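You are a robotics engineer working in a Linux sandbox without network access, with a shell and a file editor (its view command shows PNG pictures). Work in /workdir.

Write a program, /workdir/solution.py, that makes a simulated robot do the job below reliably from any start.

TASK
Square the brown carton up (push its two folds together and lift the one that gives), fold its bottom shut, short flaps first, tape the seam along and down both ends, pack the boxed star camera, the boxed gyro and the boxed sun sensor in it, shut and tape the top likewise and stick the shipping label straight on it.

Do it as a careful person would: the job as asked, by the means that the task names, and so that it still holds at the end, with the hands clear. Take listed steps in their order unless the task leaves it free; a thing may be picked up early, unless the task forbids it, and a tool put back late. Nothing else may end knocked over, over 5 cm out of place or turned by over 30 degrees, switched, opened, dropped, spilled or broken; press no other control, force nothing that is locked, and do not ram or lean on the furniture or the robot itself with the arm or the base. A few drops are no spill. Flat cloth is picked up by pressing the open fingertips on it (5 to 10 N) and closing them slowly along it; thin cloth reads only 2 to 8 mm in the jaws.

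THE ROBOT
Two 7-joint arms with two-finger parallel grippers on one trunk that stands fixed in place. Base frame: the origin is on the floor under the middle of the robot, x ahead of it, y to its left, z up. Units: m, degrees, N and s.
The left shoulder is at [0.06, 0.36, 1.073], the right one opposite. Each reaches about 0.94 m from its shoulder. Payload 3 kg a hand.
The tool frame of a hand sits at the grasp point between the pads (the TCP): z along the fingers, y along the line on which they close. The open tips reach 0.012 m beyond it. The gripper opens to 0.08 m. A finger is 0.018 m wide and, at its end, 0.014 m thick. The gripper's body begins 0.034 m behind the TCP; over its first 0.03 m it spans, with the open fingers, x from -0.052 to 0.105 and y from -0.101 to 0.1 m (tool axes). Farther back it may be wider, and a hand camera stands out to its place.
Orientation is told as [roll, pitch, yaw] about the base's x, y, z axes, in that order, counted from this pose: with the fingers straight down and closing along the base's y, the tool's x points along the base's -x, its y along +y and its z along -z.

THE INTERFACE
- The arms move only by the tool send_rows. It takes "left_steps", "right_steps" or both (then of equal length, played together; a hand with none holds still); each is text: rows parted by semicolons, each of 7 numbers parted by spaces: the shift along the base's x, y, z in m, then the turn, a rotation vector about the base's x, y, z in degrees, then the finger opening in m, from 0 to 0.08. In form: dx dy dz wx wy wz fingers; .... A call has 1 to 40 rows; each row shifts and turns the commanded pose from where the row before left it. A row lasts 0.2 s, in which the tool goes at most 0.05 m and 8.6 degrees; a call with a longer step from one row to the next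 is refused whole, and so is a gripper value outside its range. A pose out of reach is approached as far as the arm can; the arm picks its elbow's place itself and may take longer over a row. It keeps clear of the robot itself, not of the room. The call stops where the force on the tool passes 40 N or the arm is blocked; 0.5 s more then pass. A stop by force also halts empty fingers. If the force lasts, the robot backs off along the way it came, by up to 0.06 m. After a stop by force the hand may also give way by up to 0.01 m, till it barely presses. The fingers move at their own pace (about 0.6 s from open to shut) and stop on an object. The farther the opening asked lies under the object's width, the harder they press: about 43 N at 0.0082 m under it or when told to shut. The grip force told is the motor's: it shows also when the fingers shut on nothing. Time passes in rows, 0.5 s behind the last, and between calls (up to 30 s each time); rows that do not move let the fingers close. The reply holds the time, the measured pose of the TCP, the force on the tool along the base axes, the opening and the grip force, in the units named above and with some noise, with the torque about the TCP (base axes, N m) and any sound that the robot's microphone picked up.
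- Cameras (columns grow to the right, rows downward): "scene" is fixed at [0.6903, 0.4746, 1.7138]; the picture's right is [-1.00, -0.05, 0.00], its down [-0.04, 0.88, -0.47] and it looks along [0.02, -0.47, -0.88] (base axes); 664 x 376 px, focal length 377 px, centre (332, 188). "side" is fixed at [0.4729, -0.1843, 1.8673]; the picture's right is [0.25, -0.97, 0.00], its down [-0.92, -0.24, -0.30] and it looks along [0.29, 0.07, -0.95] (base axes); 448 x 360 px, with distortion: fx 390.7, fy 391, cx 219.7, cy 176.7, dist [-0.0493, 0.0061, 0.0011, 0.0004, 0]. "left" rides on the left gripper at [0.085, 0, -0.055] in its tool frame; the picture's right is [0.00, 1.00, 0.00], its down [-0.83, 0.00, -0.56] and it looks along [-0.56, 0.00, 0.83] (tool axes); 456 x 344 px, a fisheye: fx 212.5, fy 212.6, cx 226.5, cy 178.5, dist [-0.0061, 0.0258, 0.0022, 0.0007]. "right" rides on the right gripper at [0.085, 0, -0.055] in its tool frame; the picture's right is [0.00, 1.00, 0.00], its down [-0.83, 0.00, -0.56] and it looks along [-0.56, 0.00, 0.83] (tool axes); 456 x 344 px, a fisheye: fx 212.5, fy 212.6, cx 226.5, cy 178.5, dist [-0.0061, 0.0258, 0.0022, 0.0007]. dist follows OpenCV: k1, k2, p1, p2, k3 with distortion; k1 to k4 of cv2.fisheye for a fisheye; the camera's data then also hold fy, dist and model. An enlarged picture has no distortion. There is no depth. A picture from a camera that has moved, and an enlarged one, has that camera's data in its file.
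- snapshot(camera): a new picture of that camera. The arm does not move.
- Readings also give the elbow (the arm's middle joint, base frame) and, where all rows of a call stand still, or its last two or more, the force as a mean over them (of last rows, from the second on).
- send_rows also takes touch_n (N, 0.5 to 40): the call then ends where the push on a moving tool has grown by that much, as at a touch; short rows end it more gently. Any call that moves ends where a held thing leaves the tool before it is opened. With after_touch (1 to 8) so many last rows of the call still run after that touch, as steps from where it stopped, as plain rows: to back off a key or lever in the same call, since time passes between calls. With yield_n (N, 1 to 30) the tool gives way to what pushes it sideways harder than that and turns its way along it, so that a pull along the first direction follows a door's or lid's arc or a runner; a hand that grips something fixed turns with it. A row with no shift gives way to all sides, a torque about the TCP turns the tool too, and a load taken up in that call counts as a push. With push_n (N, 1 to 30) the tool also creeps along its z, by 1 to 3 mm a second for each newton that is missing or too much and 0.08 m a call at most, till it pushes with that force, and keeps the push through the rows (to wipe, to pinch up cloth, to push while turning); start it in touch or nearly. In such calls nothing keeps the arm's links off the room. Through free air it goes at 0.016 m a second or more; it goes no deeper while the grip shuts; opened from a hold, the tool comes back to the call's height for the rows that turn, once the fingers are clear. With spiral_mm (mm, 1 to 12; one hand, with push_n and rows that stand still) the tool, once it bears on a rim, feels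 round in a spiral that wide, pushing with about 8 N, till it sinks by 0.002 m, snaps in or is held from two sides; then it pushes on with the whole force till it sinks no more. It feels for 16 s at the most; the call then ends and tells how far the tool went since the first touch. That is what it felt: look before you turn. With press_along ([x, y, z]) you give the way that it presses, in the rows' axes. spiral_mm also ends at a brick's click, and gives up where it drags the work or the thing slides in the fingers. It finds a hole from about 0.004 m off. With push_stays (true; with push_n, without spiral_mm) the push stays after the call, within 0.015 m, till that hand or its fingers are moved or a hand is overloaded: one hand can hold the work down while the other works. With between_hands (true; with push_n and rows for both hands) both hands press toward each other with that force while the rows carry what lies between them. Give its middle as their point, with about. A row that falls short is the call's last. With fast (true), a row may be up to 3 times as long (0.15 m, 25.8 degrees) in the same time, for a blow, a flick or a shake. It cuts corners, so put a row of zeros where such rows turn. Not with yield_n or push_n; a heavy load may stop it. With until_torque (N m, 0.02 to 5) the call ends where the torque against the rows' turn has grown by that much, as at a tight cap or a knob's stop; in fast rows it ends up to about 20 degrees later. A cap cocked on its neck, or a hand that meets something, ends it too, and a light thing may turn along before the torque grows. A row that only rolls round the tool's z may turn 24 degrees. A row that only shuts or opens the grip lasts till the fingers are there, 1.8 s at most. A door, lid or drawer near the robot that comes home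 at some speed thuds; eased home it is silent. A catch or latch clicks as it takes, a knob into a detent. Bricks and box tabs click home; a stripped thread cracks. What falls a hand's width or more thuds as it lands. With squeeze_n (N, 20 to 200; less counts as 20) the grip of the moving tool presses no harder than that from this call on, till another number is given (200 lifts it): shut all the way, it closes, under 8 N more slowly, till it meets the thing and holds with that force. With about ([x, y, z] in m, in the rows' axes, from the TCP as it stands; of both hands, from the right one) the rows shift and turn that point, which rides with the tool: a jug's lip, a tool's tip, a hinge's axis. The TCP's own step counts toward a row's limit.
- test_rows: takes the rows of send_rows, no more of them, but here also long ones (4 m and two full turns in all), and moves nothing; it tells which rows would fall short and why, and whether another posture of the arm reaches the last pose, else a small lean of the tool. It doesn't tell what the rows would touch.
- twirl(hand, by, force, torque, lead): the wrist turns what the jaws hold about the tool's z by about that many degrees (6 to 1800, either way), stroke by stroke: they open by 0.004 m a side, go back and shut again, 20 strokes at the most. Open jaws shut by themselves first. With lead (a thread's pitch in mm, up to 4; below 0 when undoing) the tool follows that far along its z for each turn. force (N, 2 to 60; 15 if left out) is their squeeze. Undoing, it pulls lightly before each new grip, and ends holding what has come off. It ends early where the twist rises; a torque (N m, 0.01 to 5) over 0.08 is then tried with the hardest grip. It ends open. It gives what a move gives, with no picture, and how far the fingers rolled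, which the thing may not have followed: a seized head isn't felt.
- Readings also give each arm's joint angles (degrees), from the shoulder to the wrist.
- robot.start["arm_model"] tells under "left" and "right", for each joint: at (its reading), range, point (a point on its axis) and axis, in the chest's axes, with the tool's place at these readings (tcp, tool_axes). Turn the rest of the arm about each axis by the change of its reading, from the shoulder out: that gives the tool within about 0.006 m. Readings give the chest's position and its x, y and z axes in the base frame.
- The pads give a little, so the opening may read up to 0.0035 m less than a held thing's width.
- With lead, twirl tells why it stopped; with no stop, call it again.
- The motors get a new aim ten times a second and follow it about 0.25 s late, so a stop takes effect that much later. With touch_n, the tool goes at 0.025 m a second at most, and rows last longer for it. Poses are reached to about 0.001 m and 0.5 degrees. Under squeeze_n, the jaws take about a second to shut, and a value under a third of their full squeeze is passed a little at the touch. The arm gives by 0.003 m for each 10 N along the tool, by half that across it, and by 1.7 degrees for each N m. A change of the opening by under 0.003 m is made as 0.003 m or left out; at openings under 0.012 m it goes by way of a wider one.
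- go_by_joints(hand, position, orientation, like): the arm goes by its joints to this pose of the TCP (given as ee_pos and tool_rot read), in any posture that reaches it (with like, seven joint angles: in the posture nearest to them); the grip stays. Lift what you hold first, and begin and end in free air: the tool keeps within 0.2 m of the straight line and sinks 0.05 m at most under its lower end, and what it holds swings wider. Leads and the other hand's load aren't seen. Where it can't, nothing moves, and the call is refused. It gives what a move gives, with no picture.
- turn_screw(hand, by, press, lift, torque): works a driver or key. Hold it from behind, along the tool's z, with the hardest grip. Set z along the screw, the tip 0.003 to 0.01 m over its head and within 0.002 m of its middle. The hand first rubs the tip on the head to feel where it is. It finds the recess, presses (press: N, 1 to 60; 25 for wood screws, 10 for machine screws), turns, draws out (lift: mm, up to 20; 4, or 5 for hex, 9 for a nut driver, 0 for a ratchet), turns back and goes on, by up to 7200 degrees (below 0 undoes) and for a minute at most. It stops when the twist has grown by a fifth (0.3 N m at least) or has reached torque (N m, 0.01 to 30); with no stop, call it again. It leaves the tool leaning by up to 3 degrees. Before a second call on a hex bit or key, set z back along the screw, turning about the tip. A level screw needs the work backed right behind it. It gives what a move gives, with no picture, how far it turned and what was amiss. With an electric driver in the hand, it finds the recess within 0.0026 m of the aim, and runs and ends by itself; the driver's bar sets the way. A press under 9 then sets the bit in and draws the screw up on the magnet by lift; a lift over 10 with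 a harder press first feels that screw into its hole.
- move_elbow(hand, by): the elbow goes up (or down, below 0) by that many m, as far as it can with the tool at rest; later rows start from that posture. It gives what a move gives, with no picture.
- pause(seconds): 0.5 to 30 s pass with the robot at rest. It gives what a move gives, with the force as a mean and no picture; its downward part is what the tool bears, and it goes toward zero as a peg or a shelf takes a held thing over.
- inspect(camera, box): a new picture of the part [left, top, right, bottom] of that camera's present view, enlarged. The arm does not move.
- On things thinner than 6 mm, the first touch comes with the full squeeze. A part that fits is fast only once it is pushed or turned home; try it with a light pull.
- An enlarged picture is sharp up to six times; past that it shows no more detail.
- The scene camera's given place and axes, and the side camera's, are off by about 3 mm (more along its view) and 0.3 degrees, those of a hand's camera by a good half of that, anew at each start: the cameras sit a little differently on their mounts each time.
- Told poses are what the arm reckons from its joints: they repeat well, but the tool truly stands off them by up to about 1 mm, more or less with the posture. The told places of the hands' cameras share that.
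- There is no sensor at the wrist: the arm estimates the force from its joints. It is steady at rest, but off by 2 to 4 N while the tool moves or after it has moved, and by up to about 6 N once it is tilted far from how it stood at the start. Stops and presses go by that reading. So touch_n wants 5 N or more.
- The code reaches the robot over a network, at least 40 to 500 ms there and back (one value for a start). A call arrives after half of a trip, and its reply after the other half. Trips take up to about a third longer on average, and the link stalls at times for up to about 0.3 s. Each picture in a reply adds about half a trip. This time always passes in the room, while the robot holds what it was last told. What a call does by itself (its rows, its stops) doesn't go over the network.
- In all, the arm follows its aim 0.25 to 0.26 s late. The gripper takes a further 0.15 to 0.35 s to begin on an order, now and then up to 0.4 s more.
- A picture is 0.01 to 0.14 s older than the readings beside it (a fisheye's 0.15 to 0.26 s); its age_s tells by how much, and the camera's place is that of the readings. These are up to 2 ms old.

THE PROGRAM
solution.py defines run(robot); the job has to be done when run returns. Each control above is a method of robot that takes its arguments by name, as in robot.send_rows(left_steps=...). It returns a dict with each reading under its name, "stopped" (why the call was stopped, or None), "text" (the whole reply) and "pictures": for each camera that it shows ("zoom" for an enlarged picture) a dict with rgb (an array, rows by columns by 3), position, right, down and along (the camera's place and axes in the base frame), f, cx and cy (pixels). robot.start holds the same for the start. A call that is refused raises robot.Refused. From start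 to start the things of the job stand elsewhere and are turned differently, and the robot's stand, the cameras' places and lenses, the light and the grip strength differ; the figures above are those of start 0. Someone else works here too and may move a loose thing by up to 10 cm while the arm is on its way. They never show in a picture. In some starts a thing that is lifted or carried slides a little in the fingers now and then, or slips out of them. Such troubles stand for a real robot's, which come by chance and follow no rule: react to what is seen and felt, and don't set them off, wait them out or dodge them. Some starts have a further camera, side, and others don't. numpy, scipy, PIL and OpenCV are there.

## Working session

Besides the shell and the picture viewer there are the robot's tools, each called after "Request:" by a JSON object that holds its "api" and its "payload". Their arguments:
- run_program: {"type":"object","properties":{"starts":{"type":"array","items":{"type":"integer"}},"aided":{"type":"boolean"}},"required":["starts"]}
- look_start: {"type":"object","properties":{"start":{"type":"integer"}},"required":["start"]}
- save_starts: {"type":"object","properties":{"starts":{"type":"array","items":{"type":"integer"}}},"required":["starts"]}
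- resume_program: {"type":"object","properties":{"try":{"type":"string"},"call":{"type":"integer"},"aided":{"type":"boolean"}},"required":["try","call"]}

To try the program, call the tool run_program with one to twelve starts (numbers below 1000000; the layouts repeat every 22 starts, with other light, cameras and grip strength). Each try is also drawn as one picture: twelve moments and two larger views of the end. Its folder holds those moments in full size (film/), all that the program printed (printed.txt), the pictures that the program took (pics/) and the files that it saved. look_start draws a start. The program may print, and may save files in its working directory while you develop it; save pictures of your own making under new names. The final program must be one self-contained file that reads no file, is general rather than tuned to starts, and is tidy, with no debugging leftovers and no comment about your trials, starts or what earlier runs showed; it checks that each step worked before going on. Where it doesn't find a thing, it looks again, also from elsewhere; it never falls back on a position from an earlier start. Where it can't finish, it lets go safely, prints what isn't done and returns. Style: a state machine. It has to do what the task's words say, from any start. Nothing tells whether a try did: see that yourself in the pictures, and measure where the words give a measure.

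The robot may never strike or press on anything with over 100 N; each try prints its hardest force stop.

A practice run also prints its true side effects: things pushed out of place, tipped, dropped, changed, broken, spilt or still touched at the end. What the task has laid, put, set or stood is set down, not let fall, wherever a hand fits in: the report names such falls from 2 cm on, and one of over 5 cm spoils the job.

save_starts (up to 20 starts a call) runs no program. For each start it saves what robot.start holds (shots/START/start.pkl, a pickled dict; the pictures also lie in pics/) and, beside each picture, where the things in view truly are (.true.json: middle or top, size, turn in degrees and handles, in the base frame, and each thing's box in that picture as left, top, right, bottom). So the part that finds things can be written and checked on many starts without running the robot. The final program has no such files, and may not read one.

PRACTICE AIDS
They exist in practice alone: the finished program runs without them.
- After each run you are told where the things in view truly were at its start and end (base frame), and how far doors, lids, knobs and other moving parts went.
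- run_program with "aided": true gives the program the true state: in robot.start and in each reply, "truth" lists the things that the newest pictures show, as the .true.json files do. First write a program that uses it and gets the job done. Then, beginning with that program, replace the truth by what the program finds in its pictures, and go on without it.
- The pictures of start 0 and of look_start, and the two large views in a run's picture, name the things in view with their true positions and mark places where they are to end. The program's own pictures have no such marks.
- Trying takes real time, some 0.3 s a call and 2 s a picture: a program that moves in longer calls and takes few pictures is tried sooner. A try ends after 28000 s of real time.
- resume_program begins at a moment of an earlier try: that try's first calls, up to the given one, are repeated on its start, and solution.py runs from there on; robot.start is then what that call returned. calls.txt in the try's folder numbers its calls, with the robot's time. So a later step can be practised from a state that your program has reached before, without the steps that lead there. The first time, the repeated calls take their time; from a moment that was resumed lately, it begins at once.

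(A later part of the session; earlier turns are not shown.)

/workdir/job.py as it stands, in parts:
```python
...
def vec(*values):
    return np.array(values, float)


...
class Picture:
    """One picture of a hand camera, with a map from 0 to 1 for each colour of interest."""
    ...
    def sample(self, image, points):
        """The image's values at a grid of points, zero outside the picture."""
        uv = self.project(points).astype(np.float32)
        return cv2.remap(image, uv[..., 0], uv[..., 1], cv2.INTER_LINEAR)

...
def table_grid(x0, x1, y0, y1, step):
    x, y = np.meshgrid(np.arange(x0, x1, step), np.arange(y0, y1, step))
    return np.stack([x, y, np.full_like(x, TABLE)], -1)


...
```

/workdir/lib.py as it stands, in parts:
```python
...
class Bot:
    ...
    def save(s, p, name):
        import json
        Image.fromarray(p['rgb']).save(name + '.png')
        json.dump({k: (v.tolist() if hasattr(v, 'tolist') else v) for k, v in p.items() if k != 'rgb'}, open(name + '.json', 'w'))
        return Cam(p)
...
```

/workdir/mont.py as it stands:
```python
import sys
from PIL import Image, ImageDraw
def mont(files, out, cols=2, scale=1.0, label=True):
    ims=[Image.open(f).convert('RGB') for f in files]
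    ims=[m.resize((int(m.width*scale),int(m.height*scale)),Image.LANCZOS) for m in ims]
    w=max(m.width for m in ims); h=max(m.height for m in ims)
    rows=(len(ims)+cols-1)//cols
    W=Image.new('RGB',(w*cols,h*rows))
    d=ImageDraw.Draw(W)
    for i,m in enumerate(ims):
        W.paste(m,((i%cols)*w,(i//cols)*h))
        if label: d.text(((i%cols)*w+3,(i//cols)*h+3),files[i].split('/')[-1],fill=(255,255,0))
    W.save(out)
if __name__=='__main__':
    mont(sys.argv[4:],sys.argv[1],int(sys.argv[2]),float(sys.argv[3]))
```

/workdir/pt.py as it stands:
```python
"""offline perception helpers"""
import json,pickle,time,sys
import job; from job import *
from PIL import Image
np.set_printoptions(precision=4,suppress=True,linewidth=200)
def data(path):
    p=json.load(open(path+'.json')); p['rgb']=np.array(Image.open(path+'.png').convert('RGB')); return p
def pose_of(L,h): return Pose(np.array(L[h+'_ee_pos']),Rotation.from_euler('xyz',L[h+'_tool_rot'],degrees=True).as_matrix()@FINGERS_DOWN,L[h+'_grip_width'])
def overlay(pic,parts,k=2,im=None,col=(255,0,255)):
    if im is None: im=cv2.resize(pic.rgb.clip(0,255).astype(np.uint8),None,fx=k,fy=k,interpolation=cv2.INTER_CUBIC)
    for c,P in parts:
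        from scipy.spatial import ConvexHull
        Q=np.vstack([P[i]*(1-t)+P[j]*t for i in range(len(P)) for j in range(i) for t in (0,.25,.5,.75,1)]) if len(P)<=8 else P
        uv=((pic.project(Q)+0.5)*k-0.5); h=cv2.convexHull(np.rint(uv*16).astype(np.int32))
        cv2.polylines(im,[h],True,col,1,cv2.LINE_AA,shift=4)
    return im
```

Request:
{"api": "run_program", "payload": {"starts": [3,5,6,7,11,19,20,21], "aided": true}}

```text
start 3: the program ran to its end; ended at 928 s after 405 calls; force stops 0; side effects: none; picture: runs/053_start3/film.png
truly, at the start (base frame, m): brown carton middle [0.697, 0.068, 0.742], turned -74.0 degrees; boxed star camera middle [0.727, -0.418, 0.761], turned -125.0 degrees; brown carton inside top [0.654, 0.056, 0.818], turned -74.0 degrees; boxed gyro middle [0.66, 0.368, 0.76], turned -123.0 degrees; boxed sun sensor middle [0.829, 0.245, 0.756], turned -161.0 degrees; shipping label middle [0.862, 0.44, 0.815], turned -75.0 degrees; brown carton back bottom flap middle [0.653, -0.101, 0.751], turned to 0.0 degrees (shut 90.0, open 0.0); brown carton back wall middle [0.738, -0.076, 0.751], turned to 178.0 degrees (shut 90.0, open 0.0); brown carton front bottom flap middle [0.612, 0.043, 0.742], turned to 0.0 degrees (shut 90.0, open 0.0); brown carton left bottom flap middle [0.606, 0.078, 0.748], turned to 0.0 degrees (shut 90.0, open 0.0); red tape gun middle [0.807, -0.225, 0.769], turned 2.0 degrees; brown carton back top flap middle [0.824, -0.052, 0.751], turned to 0.0 degrees (shut 90.0, open 0.0); brown carton left wall middle [0.687, 0.102, 0.748], turned to 2.0 degrees (shut 90.0, open 0.0); brown carton front top flap middle [0.783, 0.092, 0.742], turned to 0.0 degrees (shut 90.0, open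 0.0); brown carton left top flap middle [0.769, 0.125, 0.748], turned to 0.0 degrees (shut 90.0, open 0.0)
truly, at the end (base frame, m): brown carton middle [0.629, -0.07, 0.792], turned 161.0 degrees; boxed star camera middle [0.653, 0.018, 0.804], turned -107.0 degrees; brown carton inside top [0.653, 0.002, 0.748], turned 161.0 degrees; boxed gyro middle [0.658, 0.039, 0.763], turned -108.0 degrees; boxed sun sensor middle [0.638, -0.025, 0.761], turned 161.0 degrees; shipping label middle [0.634, -0.019, 0.845], turned -108.0 degrees
truly, parts that move: brown carton back bottom flap turns from 90 (shut) to 0 (open) degrees: 0 at the start, 0 to 90.3 on the way, 90 at the end; brown carton back wall turns from 90 (shut) to 0 (open) degrees: 178 at the start, 47.1 to 178 on the way, 92.5 at the end; brown carton front bottom flap turns from 90 (shut) to 0 (open) degrees: 0 at the start, -1.9 to 90.4 on the way, 90 at the end; brown carton left bottom flap turns from 90 (shut) to 0 (open) degrees: 0 at the start, 0 to 161.5 on the way, 91.1 at the end; brown carton back top flap turns from 90 (shut) to 0 (open) degrees: 0 at the start, -63.6 to 90.4 on the way, 90.2 at the end; brown carton left wall turns from 90 (shut) to 0 (open) degrees: 2 at the start, 2 to 132.9 on the way, 87.5 at the end; brown carton front top flap turns from 90 (shut) to 0 (open) degrees: 0 at the start, -62.8 to 90.4 on the way, 90.3 at the end; brown carton left top flap turns from 90 (shut) to 0 (open) degrees: 0 at the start, 0 to 156 on the way, 91.4 at the end
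last state finish t=928
pack: the sun sensor has slid in the fingers
tape: the tape gun has slid in the fingers
LABEL [ 0.6517  0.0068 71.3125  4.7812 90.     90.     96.5625 84.1875 -0.0275  0.0083 -0.0938] truth: brown carton inside [0.653, 0.002, 0.748] y161.0 tNone shipping label [0.634, -0.019, 0.845] y-108.0 t0

start 5: the program ran to its end; ended at 309 s after 211 calls; force stops 0; side effects: pk sensor on the floor; picture: runs/053_start5/film.png
truly, at the start (base frame, m): brown carton middle [0.719, -0.014, 0.742], turned -106.0 degrees; boxed star camera middle [0.713, -0.509, 0.761], turned -102.0 degrees; brown carton inside top [0.676, -0.002, 0.818], turned -106.0 degrees; boxed gyro middle [0.67, 0.225, 0.76], turned 157.0 degrees; boxed sun sensor middle [0.782, 0.215, 0.756], turned -156.0 degrees; shipping label middle [0.711, 0.378, 0.815], turned -78.0 degrees; brown carton back wall middle [0.678, -0.158, 0.751], turned to 178.0 degrees (shut 90.0, open 0.0); brown carton back bottom flap middle [0.592, -0.134, 0.751], turned to 0.0 degrees (shut 90.0, open 0.0); brown carton right bottom flap middle [0.586, -0.169, 0.744], turned to -0.0 degrees (shut 90.0, open 0.0); brown carton back top flap middle [0.763, -0.183, 0.751], turned to 0.0 degrees (shut 90.0, open 0.0); red tape gun middle [0.719, -0.36, 0.769], turned 6.0 degrees; brown carton front bottom flap middle [0.633, 0.01, 0.742], turned to 0.0 degrees (shut 90.0, open 0.0); label feeder middle [0.736, 0.383, 0.777], turned -78.0 degrees; brown carton left wall middle [0.729, 0.02, 0.748], turned to 2.0 degrees (shut 90.0, open 0.0); brown carton left bottom flap middle [0.647, 0.043, 0.748], turned to 0.0 degrees (shut 90.0, open 0.0); brown carton front top flap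 middle [0.804, -0.039, 0.742], turned to 0.0 degrees (shut 90.0, open 0.0)
truly, at the end (base frame, m): brown carton middle [0.586, 0.02, 0.866], turned -90.0 degrees; boxed star camera middle [0.713, -0.509, 0.761], turned -102.0 degrees; brown carton inside top [0.663, 0.02, 0.911], turned -90.0 degrees; boxed gyro middle [0.579, 0.377, 0.76], turned -179.0 degrees; boxed sun sensor middle [0.658, 0.873, 0.016], turned 75.0 degrees; shipping label middle [0.711, 0.378, 0.815], turned -78.0 degrees; label feeder middle [0.736, 0.383, 0.777], turned -78.0 degrees; brown carton left wall middle [0.663, 0.13, 0.866], turned to 88.5 degrees (shut 90.0, open 0.0); brown carton left bottom flap middle [0.662, 0.092, 0.91], turned to 94.2 degrees (shut 90.0, open 0.0); brown carton right wall middle [0.663, -0.093, 0.866], turned to 88.5 degrees (shut 90.0, open 0.0); brown carton right bottom flap middle [0.664, -0.055, 0.914], turned to 88.8 degrees (shut 90.0, open 0.0); brown carton front bottom flap middle [0.586, 0.02, 0.955], turned to 0.0 degrees (shut 90.0, open 0.0); red tape gun middle [0.797, -0.378, 0.769], turned 0.0 degrees; brown carton left top flap middle [0.663, 0.13, 0.782], turned to 0.0 degrees (shut 90.0, open 0.0)
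truly, parts that move: brown carton back wall turns from 90 (shut) to 0 (open) degrees: 178 at the start, 45.9 to 178 on the way, 91.5 at the end; brown carton back bottom flap turns from 90 (shut) to 0 (open) degrees: 0 at the start, 0 to 0 on the way, 0 at the end; brown carton right bottom flap turns from 90 (shut) to 0 (open) degrees: -0 at the start, -0 to 151.8 on the way, 88.8 at the end; brown carton back top flap turns from 90 (shut) to 0 (open) degrees: 0 at the start, -0.1 to 0.2 on the way, 0.2 at the end; brown carton front bottom flap turns from 90 (shut) to 0 (open) degrees: 0 at the start, 0 to 0 on the way, 0 at the end; brown carton left wall turns from 90 (shut) to 0 (open) degrees: 2 at the start, 2 to 134.1 on the way, 88.5 at the end; brown carton left bottom flap turns from 90 (shut) to 0 (open) degrees: 0 at the start, 0 to 160.5 on the way, 94.2 at the end; brown carton front top flap turns from 90 (shut) to 0 (open) degrees: 0 at the start, 0 to 0.5 on the way, 0.5 at the end
last state recover t=309
turn_for_taping: a pose is out of reach
recover: cannot find the sun sensor
recover: cannot find the sun sensor
recover: cannot find the sun sensor
recover: cannot find the sun sensor
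recover: cannot find the sun sensor
recover: cannot find the sun sensor
recover: cannot find the sun sensor
recover: cannot find the sun sensor
Not done: bottom, gyro, sun sensor, star camera, top, label

start 6: the program ran to its end; ended at 619 s after 322 calls; force stops 0; side effects: none; picture: runs/053_start6/film.png
truly, at the start (base frame, m): brown carton middle [0.737, 0.115, 0.742], turned -90.0 degrees; boxed star camera middle [0.68, -0.398, 0.761], turned 142.0 degrees; brown carton inside top [0.692, 0.115, 0.818], turned -90.0 degrees; boxed gyro middle [0.656, 0.356, 0.76], turned -163.0 degrees; boxed sun sensor middle [0.916, 0.161, 0.756], turned 80.0 degrees; shipping label middle [0.792, 0.43, 0.815], turned -90.0 degrees; label feeder middle [0.818, 0.43, 0.777], turned -90.0 degrees; brown carton right bottom flap middle [0.652, -0.07, 0.744], turned to -0.0 degrees (shut 90.0, open 0.0); brown carton left bottom flap middle [0.652, 0.15, 0.748], turned to 0.0 degrees (shut 90.0, open 0.0); brown carton back bottom flap middle [0.648, -0.035, 0.751], turned to 0.0 degrees (shut 90.0, open 0.0); red tape gun middle [0.751, -0.248, 0.769], turned 5.0 degrees; brown carton right wall middle [0.737, -0.07, 0.744], turned to 2.0 degrees (shut 90.0, open 0.0); brown carton back wall middle [0.737, -0.035, 0.751], turned to 178.0 degrees (shut 90.0, open 0.0); brown carton left wall middle [0.737, 0.15, 0.748], turned to 2.0 degrees (shut 90.0, open 0.0); brown carton front bottom flap middle [0.648, 0.115, 0.742], turned to 0.0 degrees (shut 90.0, open 0.0); brown carton back top flap middle [0.826, -0.035, 0.751], turned to 0.0 degrees (shut 90.0, open 0.0)
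truly, at the end (base frame, m): brown carton middle [0.585, -0.054, 0.866], turned -26.0 degrees; boxed star camera middle [0.68, -0.398, 0.761], turned 142.0 degrees; brown carton inside top [0.618, 0.015, 0.911], turned -26.0 degrees; boxed gyro middle [0.656, 0.356, 0.76], turned -163.0 degrees; boxed sun sensor middle [0.618, 0.482, 0.756], turned 45.0 degrees; shipping label middle [0.792, 0.43, 0.815], turned -90.0 degrees; brown carton left bottom flap middle [0.554, 0.044, 0.911], turned to 93.0 degrees (shut 90.0, open 0.0); label feeder middle [0.818, 0.43, 0.777], turned -90.0 degrees; brown carton back wall middle [0.657, 0.082, 0.866], turned to 92.6 degrees (shut 90.0, open 0.0); brown carton back bottom flap middle [0.641, 0.047, 0.917], turned to 90.3 degrees (shut 90.0, open 0.0); brown carton left wall middle [0.521, 0.062, 0.866], turned to 87.4 degrees (shut 90.0, open 0.0); brown carton front bottom flap middle [0.602, -0.019, 0.917], turned to 90.4 degrees (shut 90.0, open 0.0); red tape gun middle [0.819, -0.466, 0.769], turned 4.0 degrees
truly, parts that move: brown carton right bottom flap turns from 90 (shut) to 0 (open) degrees: -0 at the start, -0 to 155.6 on the way, 90.6 at the end; brown carton left bottom flap turns from 90 (shut) to 0 (open) degrees: 0 at the start, 0 to 159.7 on the way, 93 at the end; brown carton back bottom flap turns from 90 (shut) to 0 (open) degrees: 0 at the start, 0 to 90.3 on the way, 90.3 at the end; brown carton right wall turns from 90 (shut) to 0 (open) degrees: 2 at the start, 2 to 133.2 on the way, 87.4 at the end; brown carton back wall turns from 90 (shut) to 0 (open) degrees: 178 at the start, 46.8 to 178 on the way, 92.6 at the end; brown carton left wall turns from 90 (shut) to 0 (open) degrees: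 2 at the start, 2 to 133.2 on the way, 87.4 at the end; brown carton front bottom flap turns from 90 (shut) to 0 (open) degrees: 0 at the start, -1.5 to 90.4 on the way, 90.4 at the end; brown carton back top flap turns from 90 (shut) to 0 (open) degrees: 0 at the start, -0.2 to 2.1 on the way, 1.2 at the end
last state recover t=618
tape: the fingers missed the tape gun
tape: the fingers missed the tape gun
tape: the fingers missed the tape gun
tape: the tape gun has slid in the fingers
tape: the tape gun has slid in the fingers
tape: a pose is out of reach
recover: a pose is out of reach
tape: a pose is out of reach
tape: the tape gun has slid in the fingers
Not done: bottom, gyro, sun sensor, star camera, top, label

start 7: the program ran to its end; ended at 287 s after 164 calls; force stops 0; side effects: none; picture: runs/053_start7/film.png
truly, at the start (base frame, m): boxed star camera middle [0.712, -0.475, 0.761], turned -122.0 degrees; brown carton inside top [0.67, 0.09, 0.818], turned -110.0 degrees; boxed gyro middle [0.719, 0.429, 0.76], turned -85.0 degrees; boxed sun sensor middle [0.717, 0.262, 0.756], turned 105.0 degrees; shipping label middle [0.846, 0.463, 0.815], turned -110.0 degrees; brown carton right bottom flap middle [0.569, -0.07, 0.744], turned to -0.0 degrees (shut 90.0, open 0.0); brown carton back bottom flap middle [0.577, -0.036, 0.751], turned to 0.0 degrees (shut 90.0, open 0.0); brown carton back wall middle [0.661, -0.066, 0.751], turned to 178.0 degrees (shut 90.0, open 0.0); brown carton back top flap middle [0.744, -0.096, 0.751], turned to 0.0 degrees (shut 90.0, open 0.0); brown carton front bottom flap middle [0.629, 0.105, 0.742], turned to 0.0 degrees (shut 90.0, open 0.0); red tape gun middle [0.8, -0.242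, 0.769], turned 27.0 degrees; brown carton left bottom flap middle [0.644, 0.137, 0.748], turned to 0.0 degrees (shut 90.0, open 0.0); brown carton left wall middle [0.724, 0.108, 0.748], turned to 2.0 degrees (shut 90.0, open 0.0); brown carton front top flap middle [0.796, 0.045, 0.742], turned to 0.0 degrees (shut 90.0, open 0.0); brown carton left top flap middle [0.804, 0.079, 0.748], turned to 0.0 degrees (shut 90.0, open 0.0)
truly, at the end (base frame, m): brown carton middle [0.585, 0.024, 0.866], turned -89.0 degrees; boxed star camera middle [0.712, -0.475, 0.761], turned -122.0 degrees; brown carton inside top [0.662, 0.025, 0.911], turned -89.0 degrees; boxed gyro middle [0.699, 0.446, 0.76], turned -136.0 degrees; boxed sun sensor middle [0.717, 0.262, 0.756], turned 105.0 degrees; shipping label middle [0.846, 0.463, 0.815], turned -110.0 degrees; brown carton left wall middle [0.661, 0.134, 0.866], turned to 87.6 degrees (shut 90.0, open 0.0); brown carton left bottom flap middle [0.66, 0.096, 0.913], turned to 90.4 degrees (shut 90.0, open 0.0); brown carton right wall middle [0.664, -0.09, 0.866], turned to 87.6 degrees (shut 90.0, open 0.0); brown carton front bottom flap middle [0.585, 0.024, 0.955], turned to 0.0 degrees (shut 90.0, open 0.0); brown carton right bottom flap middle [0.664, -0.051, 0.912], turned to 92.6 degrees (shut 90.0, open 0.0); brown carton left top flap middle [0.661, 0.134, 0.782], turned to 0.0 degrees (shut 90.0, open 0.0); red tape gun middle [0.802, -0.319, 0.769], turned 0.0 degrees
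truly, parts that move: brown carton right bottom flap turns from 90 (shut) to 0 (open) degrees: -0 at the start, -0 to 157.9 on the way, 92.6 at the end; brown carton back bottom flap turns from 90 (shut) to 0 (open) degrees: 0 at the start, 0 to 0 on the way, 0 at the end; brown carton back wall turns from 90 (shut) to 0 (open) degrees: 178 at the start, 46.1 to 178 on the way, 92.4 at the end; brown carton back top flap turns from 90 (shut) to 0 (open) degrees: 0 at the start, 0 to 0.3 on the way, 0.3 at the end; brown carton front bottom flap turns from 90 (shut) to 0 (open) degrees: 0 at the start, 0 to 0 on the way, 0 at the end; brown carton left bottom flap turns from 90 (shut) to 0 (open) degrees: 0 at the start, 0 to 154.3 on the way, 90.4 at the end; brown carton left wall turns from 90 (shut) to 0 (open) degrees: 2 at the start, 2 to 133.9 on the way, 87.6 at the end; brown carton front top flap turns from 90 (shut) to 0 (open) degrees: 0 at the start, 0 to 0.8 on the way, 0.8 at the end
last state turn_for_taping t=287
turn_for_taping: a pose is out of reach
turn_for_taping: a pose is out of reach
turn_for_taping: a pose is out of reach
turn_for_taping: a pose is out of reach
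turn_for_taping: a pose is out of reach
turn_for_taping: a pose is out of reach
turn_for_taping: a pose is out of reach
turn_for_taping: a pose is out of reach
Not done: bottom, gyro, sun sensor, star camera, top, label

start 11: the program ran to its end; ended at 684 s after 366 calls; force stops 0; side effects: none; picture: runs/053_start11/film.png
truly, at the start (base frame, m): brown carton middle [0.737, 0.115, 0.742], turned -90.0 degrees; boxed star camera middle [0.705, -0.443, 0.761], turned 97.0 degrees; brown carton inside top [0.692, 0.115, 0.818], turned -90.0 degrees; boxed gyro middle [0.738, 0.281, 0.76], turned -35.0 degrees; boxed sun sensor middle [0.914, 0.247, 0.756], turned -46.0 degrees; shipping label middle [0.792, 0.43, 0.815], turned -90.0 degrees; red tape gun middle [0.751, -0.248, 0.769], turned 5.0 degrees; brown carton back bottom flap middle [0.648, -0.035, 0.751], turned to 0.0 degrees (shut 90.0, open 0.0); brown carton back wall middle [0.737, -0.035, 0.751], turned to 178.0 degrees (shut 90.0, open 0.0); brown carton back top flap middle [0.826, -0.035, 0.751], turned to 0.0 degrees (shut 90.0, open 0.0); label feeder middle [0.818, 0.43, 0.777], turned -90.0 degrees; brown carton left bottom flap middle [0.652, 0.15, 0.748], turned to 0.0 degrees (shut 90.0, open 0.0); brown carton front bottom flap middle [0.648, 0.115, 0.742], turned to 0.0 degrees (shut 90.0, open 0.0); brown carton left wall middle [0.737, 0.15, 0.748], turned to 2.0 degrees (shut 90.0, open 0.0); brown carton front top flap middle [0.826, 0.115, 0.742], turned to 0.0 degrees (shut 90.0, open 0.0)
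truly, at the end (base frame, m): brown carton middle [0.628, -0.094, 0.792], turned 162.0 degrees; boxed star camera middle [0.654, -0.003, 0.804], turned -108.0 degrees; brown carton inside top [0.652, -0.021, 0.748], turned 162.0 degrees; boxed gyro middle [0.661, 0.015, 0.763], turned 73.0 degrees; boxed sun sensor middle [0.64, -0.052, 0.761], turned -18.0 degrees; shipping label middle [0.628, -0.041, 0.845], turned -109.0 degrees; label feeder middle [0.818, 0.43, 0.777], turned -90.0 degrees; red tape gun middle [0.754, -0.247, 0.769], turned 6.0 degrees
truly, parts that move: brown carton back bottom flap turns from 90 (shut) to 0 (open) degrees: 0 at the start, 0 to 90.3 on the way, 90 at the end; brown carton back wall turns from 90 (shut) to 0 (open) degrees: 178 at the start, 46.7 to 178 on the way, 92.6 at the end; brown carton back top flap turns from 90 (shut) to 0 (open) degrees: 0 at the start, -64.3 to 90.4 on the way, 90.2 at the end; brown carton left bottom flap turns from 90 (shut) to 0 (open) degrees: 0 at the start, 0 to 161.8 on the way, 91.1 at the end; brown carton front bottom flap turns from 90 (shut) to 0 (open) degrees: 0 at the start, -0.4 to 90.3 on the way, 90 at the end; brown carton left wall turns from 90 (shut) to 0 (open) degrees: 2 at the start, 2 to 133.3 on the way, 87.4 at the end; brown carton front top flap turns from 90 (shut) to 0 (open) degrees: 0 at the start, -62.2 to 90.4 on the way, 90.3 at the end; brown carton left top flap turns from 90 (shut) to 0 (open) degrees: 0 at the start, 0 to 158 on the way, 92.1 at the end
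last state finish t=684
LABEL [ 0.6477 -0.0182 71.5625  5.4062 90.     90.     99.5625 90.375  -0.0294  0.0114 -0.375 ] truth: brown carton inside [0.652, -0.021, 0.748] y162.0 tNone shipping label [0.628, -0.041, 0.845] y-109.0 t0

start 19: the program ran to its end; ended at 250 s after 151 calls; force stops 0; side effects: pk sensor on the floor; picture: runs/053_start19/film.png
truly, at the start (base frame, m): boxed star camera middle [0.909, -0.531, 0.761], turned -16.0 degrees; brown carton inside top [0.671, 0.002, 0.818], turned -101.0 degrees; boxed gyro middle [0.71, 0.211, 0.76], turned 39.0 degrees; boxed sun sensor middle [0.863, 0.158, 0.756], turned 69.0 degrees; shipping label middle [0.832, 0.331, 0.815], turned -122.0 degrees; brown carton right bottom flap middle [0.595, -0.171, 0.744], turned to -0.0 degrees (shut 90.0, open 0.0); brown carton back bottom flap middle [0.598, -0.136, 0.751], turned to 0.0 degrees (shut 90.0, open 0.0); brown carton right wall middle [0.678, -0.188, 0.744], turned to 2.0 degrees (shut 90.0, open 0.0); brown carton back wall middle [0.685, -0.154, 0.751], turned to 178.0 degrees (shut 90.0, open 0.0); red tape gun middle [0.743, -0.358, 0.769], turned -4.0 degrees; brown carton back top flap middle [0.772, -0.171, 0.751], turned to 0.0 degrees (shut 90.0, open 0.0); brown carton front bottom flap middle [0.627, 0.011, 0.742], turned to 0.0 degrees (shut 90.0, open 0.0); brown carton left bottom flap middle [0.638, 0.045, 0.748], turned to 0.0 degrees (shut 90.0, open 0.0); brown carton left wall middle [0.722, 0.028, 0.748], turned to 2.0 degrees (shut 90.0, open 0.0)
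truly, at the end (base frame, m): boxed star camera middle [0.778, -0.585, 0.761], turned 0.0 degrees; brown carton inside top [0.671, 0.002, 0.818], turned -101.0 degrees; boxed gyro middle [0.702, 0.409, 0.76], turned 0.0 degrees; boxed sun sensor middle [0.782, 0.804, 0.016], turned -92.0 degrees; shipping label middle [0.832, 0.331, 0.815], turned -122.0 degrees; red tape gun middle [0.742, -0.357, 0.769], turned -3.0 degrees
truly, parts that move: brown carton right bottom flap turns from 90 (shut) to 0 (open) degrees: -0 at the start, -0 to -0 on the way, -0 at the end; brown carton back bottom flap turns from 90 (shut) to 0 (open) degrees: 0 at the start, 0 to 0 on the way, 0 at the end; brown carton right wall turns from 90 (shut) to 0 (open) degrees: 2 at the start, 2 to 2 on the way, 2 at the end; brown carton back wall turns from 90 (shut) to 0 (open) degrees: 178 at the start, 178 to 178 on the way, 178 at the end; brown carton back top flap turns from 90 (shut) to 0 (open) degrees: 0 at the start, 0 to 0 on the way, 0 at the end; brown carton front bottom flap turns from 90 (shut) to 0 (open) degrees: 0 at the start, 0 to 0 on the way, 0 at the end; brown carton left bottom flap turns from 90 (shut) to 0 (open) degrees: 0 at the start, 0 to 0 on the way, 0 at the end; brown carton left wall turns from 90 (shut) to 0 (open) degrees: 2 at the start, 2 to 2 on the way, 2 at the end
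last state survey t=250
make_room: the fingers missed the tape gun
survey: cannot find the sun sensor
survey: cannot find the sun sensor
survey: cannot find the sun sensor
survey: cannot find the sun sensor
survey: cannot find the sun sensor
survey: cannot find the sun sensor
survey: cannot find the sun sensor
Not done: squaring, bottom, gyro, sun sensor, star camera, top, label

start 20: the program ran to its end; ended at 284 s after 162 calls; force stops 0; side effects: none; picture: runs/053_start20/film.png
truly, at the start (base frame, m): brown carton middle [0.716, 0.093, 0.742], turned -111.0 degrees; boxed star camera middle [0.797, -0.469, 0.761], turned 158.0 degrees; brown carton inside top [0.674, 0.109, 0.818], turned -111.0 degrees; boxed gyro middle [0.934, 0.234, 0.76], turned 169.0 degrees; boxed sun sensor middle [0.782, 0.29, 0.756], turned -126.0 degrees; shipping label middle [0.668, 0.449, 0.815], turned -81.0 degrees; red tape gun middle [0.771, -0.213, 0.769], turned 12.0 degrees; brown carton back top flap middle [0.744, -0.079, 0.751], turned to 0.0 degrees (shut 90.0, open 0.0); brown carton back wall middle [0.662, -0.046, 0.751], turned to 178.0 degrees (shut 90.0, open 0.0); brown carton right bottom flap middle [0.57, -0.048, 0.744], turned to -0.0 degrees (shut 90.0, open 0.0); brown carton back bottom flap middle [0.579, -0.014, 0.751], turned to 0.0 degrees (shut 90.0, open 0.0); brown carton left bottom flap middle [0.649, 0.157, 0.748], turned to 0.0 degrees (shut 90.0, open 0.0); brown carton front bottom flap middle [0.633, 0.125, 0.742], turned to 0.0 degrees (shut 90.0, open 0.0); brown carton left wall middle [0.729, 0.126, 0.748], turned to 2.0 degrees (shut 90.0, open 0.0); brown carton front top flap middle [0.799, 0.061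, 0.742], turned to 0.0 degrees (shut 90.0, open 0.0); label feeder middle [0.693, 0.454, 0.777], turned -81.0 degrees
truly, at the end (base frame, m): brown carton middle [0.584, 0.02, 0.866], turned -89.0 degrees; boxed star camera middle [0.797, -0.469, 0.761], turned 158.0 degrees; brown carton inside top [0.661, 0.021, 0.911], turned -89.0 degrees; boxed gyro middle [0.579, 0.585, 0.76], turned 134.0 degrees; boxed sun sensor middle [0.782, 0.29, 0.756], turned -126.0 degrees; shipping label middle [0.668, 0.449, 0.815], turned -81.0 degrees; label feeder middle [0.693, 0.454, 0.777], turned -81.0 degrees; brown carton left wall middle [0.659, 0.132, 0.866], turned to 89.5 degrees (shut 90.0, open 0.0); brown carton left bottom flap middle [0.66, 0.094, 0.912], turned to 91.3 degrees (shut 90.0, open 0.0); brown carton right wall middle [0.663, -0.091, 0.866], turned to 89.5 degrees (shut 90.0, open 0.0); brown carton front bottom flap middle [0.584, 0.02, 0.955], turned to 0.1 degrees (shut 90.0, open 0.0); brown carton right bottom flap middle [0.663, -0.053, 0.912], turned to 92.0 degrees (shut 90.0, open 0.0); brown carton left top flap middle [0.659, 0.132, 0.782], turned to 0.0 degrees (shut 90.0, open 0.0); red tape gun middle [0.802, -0.319, 0.769], turned 0.0 degrees
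truly, parts that move: brown carton back top flap turns from 90 (shut) to 0 (open) degrees: 0 at the start, 0 to 0.3 on the way, 0.3 at the end; brown carton back wall turns from 90 (shut) to 0 (open) degrees: 178 at the start, 45.3 to 178 on the way, 90.5 at the end; brown carton right bottom flap turns from 90 (shut) to 0 (open) degrees: -0 at the start, -0 to 156.9 on the way, 92 at the end; brown carton back bottom flap turns from 90 (shut) to 0 (open) degrees: 0 at the start, 0 to 0 on the way, 0 at the end; brown carton left bottom flap turns from 90 (shut) to 0 (open) degrees: 0 at the start, 0 to 155.8 on the way, 91.3 at the end; brown carton front bottom flap turns from 90 (shut) to 0 (open) degrees: 0 at the start, 0 to 0.2 on the way, 0.1 at the end; brown carton left wall turns from 90 (shut) to 0 (open) degrees: 2 at the start, 2 to 134.7 on the way, 89.5 at the end; brown carton front top flap turns from 90 (shut) to 0 (open) degrees: 0 at the start, 0 to 0.9 on the way, 0.9 at the end
last state turn_for_taping t=284
turn_for_taping: a pose is out of reach
turn_for_taping: a pose is out of reach
turn_for_taping: a pose is out of reach
turn_for_taping: a pose is out of reach
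turn_for_taping: a pose is out of reach
turn_for_taping: a pose is out of reach
turn_for_taping: a pose is out of reach
turn_for_taping: a pose is out of reach
Not done: bottom, gyro, sun sensor, star camera, top, label

start 21: the program ran to its end; ended at 302 s after 175 calls; force stops 0; side effects: none; picture: runs/053_start21/film.png
truly, at the start (base frame, m): boxed star camera middle [0.773, -0.475, 0.761], turned -121.0 degrees; brown carton inside top [0.648, 0.082, 0.818], turned -103.0 degrees; boxed gyro middle [0.749, 0.282, 0.76], turned 125.0 degrees; boxed sun sensor middle [0.912, 0.249, 0.756], turned -151.0 degrees; shipping label middle [0.709, 0.427, 0.815], turned -106.0 degrees; label feeder middle [0.734, 0.42, 0.777], turned -106.0 degrees; brown carton left bottom flap middle [0.616, 0.125, 0.748], turned to 0.0 degrees (shut 90.0, open 0.0); brown carton front bottom flap middle [0.605, 0.092, 0.742], turned to 0.0 degrees (shut 90.0, open 0.0); brown carton left wall middle [0.699, 0.106, 0.748], turned to 2.0 degrees (shut 90.0, open 0.0); brown carton back bottom flap middle [0.571, -0.054, 0.751], turned to 0.0 degrees (shut 90.0, open 0.0); brown carton right wall middle [0.65, -0.109, 0.744], turned to 2.0 degrees (shut 90.0, open 0.0); brown carton back wall middle [0.658, -0.074, 0.751], turned to 178.0 degrees (shut 90.0, open 0.0); brown carton left top flap middle [0.782, 0.087, 0.748], turned to 0.0 degrees (shut 90.0, open 0.0); brown carton front top flap middle [0.778, 0.052, 0.742], turned to 0.0 degrees (shut 90.0, open 0.0); brown carton back top flap middle [0.745, -0.094, 0.751], turned to 0.0 degrees (shut 90.0, open 0.0)
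truly, at the end (base frame, m): brown carton middle [0.587, 0.016, 0.866], turned -89.0 degrees; boxed star camera middle [0.773, -0.475, 0.761], turned -121.0 degrees; brown carton inside top [0.664, 0.017, 0.911], turned -89.0 degrees; boxed gyro middle [0.749, 0.282, 0.76], turned 125.0 degrees; boxed sun sensor middle [0.581, 0.446, 0.756], turned -135.0 degrees; shipping label middle [0.709, 0.427, 0.815], turned -106.0 degrees; label feeder middle [0.734, 0.42, 0.777], turned -106.0 degrees; brown carton left wall middle [0.663, 0.129, 0.866], turned to 89.5 degrees (shut 90.0, open 0.0); brown carton left bottom flap middle [0.663, 0.09, 0.912], turned to 92.1 degrees (shut 90.0, open 0.0); brown carton right wall middle [0.666, -0.095, 0.866], turned to 89.5 degrees (shut 90.0, open 0.0); brown carton right bottom flap middle [0.666, -0.057, 0.913], turned to 90.4 degrees (shut 90.0, open 0.0); brown carton front bottom flap middle [0.587, 0.016, 0.955], turned to 0.1 degrees (shut 90.0, open 0.0); red tape gun middle [0.798, -0.319, 0.769], turned 0.0 degrees; brown carton left top flap middle [0.663, 0.129, 0.782], turned to 0.0 degrees (shut 90.0, open 0.0)
truly, parts that move: brown carton left bottom flap turns from 90 (shut) to 0 (open) degrees: 0 at the start, 0 to 157 on the way, 92.1 at the end; brown carton front bottom flap turns from 90 (shut) to 0 (open) degrees: 0 at the start, 0 to 0.1 on the way, 0.1 at the end; brown carton left wall turns from 90 (shut) to 0 (open) degrees: 2 at the start, 2 to 133.8 on the way, 89.5 at the end; brown carton back bottom flap turns from 90 (shut) to 0 (open) degrees: 0 at the start, 0 to 0 on the way, 0 at the end; brown carton right wall turns from 90 (shut) to 0 (open) degrees: 2 at the start, 2 to 133.8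 on the way, 89.5 at the end; brown carton back wall turns from 90 (shut) to 0 (open) degrees: 178 at the start, 46.2 to 178 on the way, 90.5 at the end; brown carton left top flap turns from 90 (shut) to 0 (open) degrees: 0 at the start, 0 to 0 on the way, 0 at the end; brown carton front top flap turns from 90 (shut) to 0 (open) degrees: 0 at the start, 0 to 0.5 on the way, 0.5 at the end
last state turn_for_taping t=302
turn_for_taping: a pose is out of reach
turn_for_taping: a pose is out of reach
turn_for_taping: a pose is out of reach
turn_for_taping: a pose is out of reach
turn_for_taping: a pose is out of reach
turn_for_taping: a pose is out of reach
turn_for_taping: a pose is out of reach
turn_for_taping: a pose is out of reach
Not done: bottom, gyro, sun sensor, star camera, top, label
```

```bash
cd /workdir && sed -n "/STATE turn_for_taping/,/STATE recover/p" runs/053_start7/log.txt | grep -v "truth:" | head -12 | cut -c1-330; echo; grep -n "sun sensor" runs/053_start19/log.txt | head -14 | cut -c1-260; echo; grep -n "sun sensor" runs/053_start5/log.txt | head -8 | cut -c1-260
```

```text
STATE turn_for_taping call 70 t=141 wall=232
 [71 145s] travel:1253 send | L [0.5499 0.4196 1.0996] F[1 0 2] g0.08 q[ -2 -11 -5 126 -1 64 -6]
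turn_for_taping: a pose is out of reach
STATE recover call 71 t=145 wall=235
STATE turn_for_taping call 81 t=157 wall=255
 [82 162s] travel:1253 send | L [0.5501 0.4201 1.1003] F[ 0 -1 2] g0.08 q[ 3 -11 -10 126 -2 64 -6]
turn_for_taping: a pose is out of reach
STATE recover call 82 t=162 wall=259
STATE turn_for_taping call 92 t=174 wall=280
 [93 178s] travel:1253 send | L [0.5496 0.4197 1.0997] F[ 2 -1 2] g0.08 q[ 10 -11 -16 126 -3 64 -4]
turn_for_taping: a pose is out of reach
STATE recover call 93 t=178 wall=284

8:    find sun sensor: [ 0.8618  0.1594 69.375   0.74  ] fits [(0.89, 0.84)] truth: sun sensor [0.863, 0.158, 0.756] y69.0 t0
41:    find sun sensor: [ 0.8633  0.1563 68.4375  0.74  ] fits [(0.95, 0.9)] truth: sun sensor [0.863, 0.158, 0.756] y69.0 t0
53:    slip sun sensor [-0.0005  0.0034 -0.375 ] truth: sun sensor [0.783, 0.552, 0.791] y90.0 t11
112:    find sun sensor: None fits [] truth: sun sensor [0.782, 0.804, 0.016] y-92.0 t180
119:    find sun sensor: None fits [] truth: sun sensor [0.782, 0.804, 0.016] y-92.0 t180
123:    find sun sensor: None fits [] truth: sun sensor [0.782, 0.804, 0.016] y-92.0 t180
124:survey: cannot find the sun sensor
137:    find sun sensor: None fits [] truth: sun sensor [0.782, 0.804, 0.016] y-92.0 t180
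144:    find sun sensor: None fits [] truth: sun sensor [0.782, 0.804, 0.016] y-92.0 t180
148:    find sun sensor: None fits [] truth: sun sensor [0.782, 0.804, 0.016] y-92.0 t180
149:survey: cannot find the sun sensor
162:    find sun sensor: None fits [] truth: sun sensor [0.782, 0.804, 0.016] y-92.0 t180
169:    find sun sensor: None fits [] truth: sun sensor [0.782, 0.804, 0.016] y-92.0 t180
173:    find sun sensor: None fits [] truth: sun sensor [0.782, 0.804, 0.016] y-92.0 t180

8:    find sun sensor: [ 0.785   0.2165 22.5     0.74  ] fits [(0.92, 0.84)] truth: sun sensor [0.782, 0.215, 0.756] y-156.0 t0
41:    find sun sensor: [ 0.7838  0.2152 22.5     0.74  ] fits [(0.94, 0.88)] truth: sun sensor [0.782, 0.215, 0.756] y-156.0 t0
53:    slip sun sensor [0. 0. 0.] truth: sun sensor [0.74, 0.55, 0.796] y-134.0 t0
165:    find sun sensor: None fits [] truth: sun sensor [0.658, 0.873, 0.016] y75.0 t180
170:    find sun sensor: None fits [] truth: sun sensor [0.658, 0.873, 0.016] y75.0 t180
174:    find sun sensor: None fits [] truth: sun sensor [0.658, 0.873, 0.016] y75.0 t180
175:recover: cannot find the sun sensor
190:    find sun sensor: None fits [] truth: sun sensor [0.658, 0.873, 0.016] y75.0 t180
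```

```bash
cd /workdir && sed -n "50,66p" runs/053_start5/log.txt | sed 's/ q\[[^]]*\]//g'| cut -c1-200; python3 mont.py v/a.png 2 1.2 shots/5/pics/000_scene.png shots/19/pics/000_scene.png 2>/dev/null || ls shots/5 shots/5/*
```

```text
 truth: brown carton [0.719, -0.014, 0.742] y-106.0 t0 lw=2.0 lb=0.0 lt=0.0 fb=0.0 ft=0.0 bb=0.0
 [26 42s] travel:1253 send | L [0.7404 0.5498 0.8065] F[ 0 -1 0] g0.0699
 [27 42s] slip:1341 snap left
    slip sun sensor [0. 0. 0.] truth: sun sensor [0.74, 0.55, 0.796] y-134.0 t0
 [28 44s] set_down:1354 send | L [0.7389 0.5504 0.7802] F[ 1 -1 2] g0.0696
 truth: brown carton [0.719, -0.014, 0.742] y-106.0 t0
 [29 45s] set_down:1355 send | L [0.7398 0.5503 0.7662] F[ 1 -2 1] g0.0696
 TEXT stopped in row 1 (left hand): the force on the tool changed by as much as was asked; the commanded pose now lies on the row's line, as far along as the tool got
 truth: brown carton [0.719, -0.014, 0.742] y-106.0 t0
 [30 47s] set_down:1358 send | L [0.7398 0.5503 0.7662] F[ 1 -2 1] g0.0795
 TEXT heard: thud
 truth: brown carton [0.719, -0.014, 0.742] y-106.0 t0
 [31 48s] put_on_table:1370 send | L [0.7389 0.55 0.8562] F[ 1 -2 1] g0.0795
STATE make_room call 31 t=48 wall=79
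 [32 51s] travel:1253 send | R [ 0.7087 -0.38 0.9279] F[0 0 0] g0.05
 [33 51s] reach_for_gun:1375 snap right
    find tape gun: [ 0.7213 -0.3604  6.2812] fits [(0.98, 0.83)] truth: red tape gun [0.719, -0.36, 0.769] y6.0 t0
```

View /workdir/v/a.png

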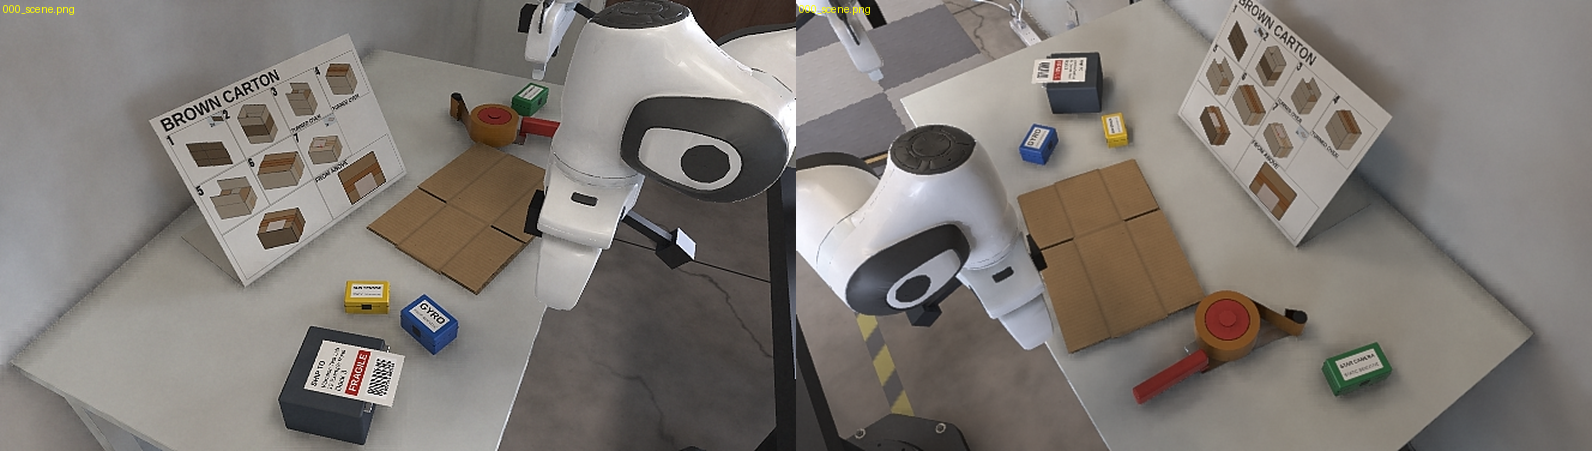

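```bash
cd /workdir && ls shots | tr '\n' ' '; cat > t51.py <<'E'
from pt import *
import os
rows=[]
for s in range(22):
    ims=[]
    for cam in ('scene','left','right'):
        d=data(f'shots/{s}/pics/000_{cam}'); p=Picture(d,[],white=vec(150,150,150))
        g=table_grid(0.45,1.05,-0.9,0.9,0.004)
        ims.append(p.sample(p.rgb,g))
    y=np.arange(-0.9,0.9,0.004)
    hand=np.where((y>0)[:,None,None],ims[1],ims[2])
    im=np.hstack([ims[0],hand]).clip(0,255).astype(np.uint8)[::-1].copy()
    for yy in (-0.7,-0.6,-0.5,0.5,0.6,0.7):
        r=int((0.9-yy)/0.004); im[r,::6]=(255,0,0) if abs(yy)!=0.6 else (0,0,255)
    cv2.putText(im,str(s),(2,14),0,0.5,(255,255,0),1)
    rows.append(im[:, :150])
    rows[-1]=np.vstack([im[25:130],im[330:425]])
W=np.vstack([np.hstack((rows+[rows[0]*0]*2)[i:i+6]) for i in range(0,24,6)])
Image.fromarray(W).save('v/a.png'); print(W.shape)
E
python3 t51.py
```

```text
0 1 10 100010 1001 11 12 13 14 15 16 17 18 19 2 20 200011 2002 21 22 23 24 25 26 27 28 29 3 30 300012 3003 31 32 33 34 35 36 37 38 39 4 40 400013 4004 41 42 43 5 500014 5005 6 600015 6006 7 700016 7007 8 800017 8008 9 900018 90009 (800, 1812, 3)
```

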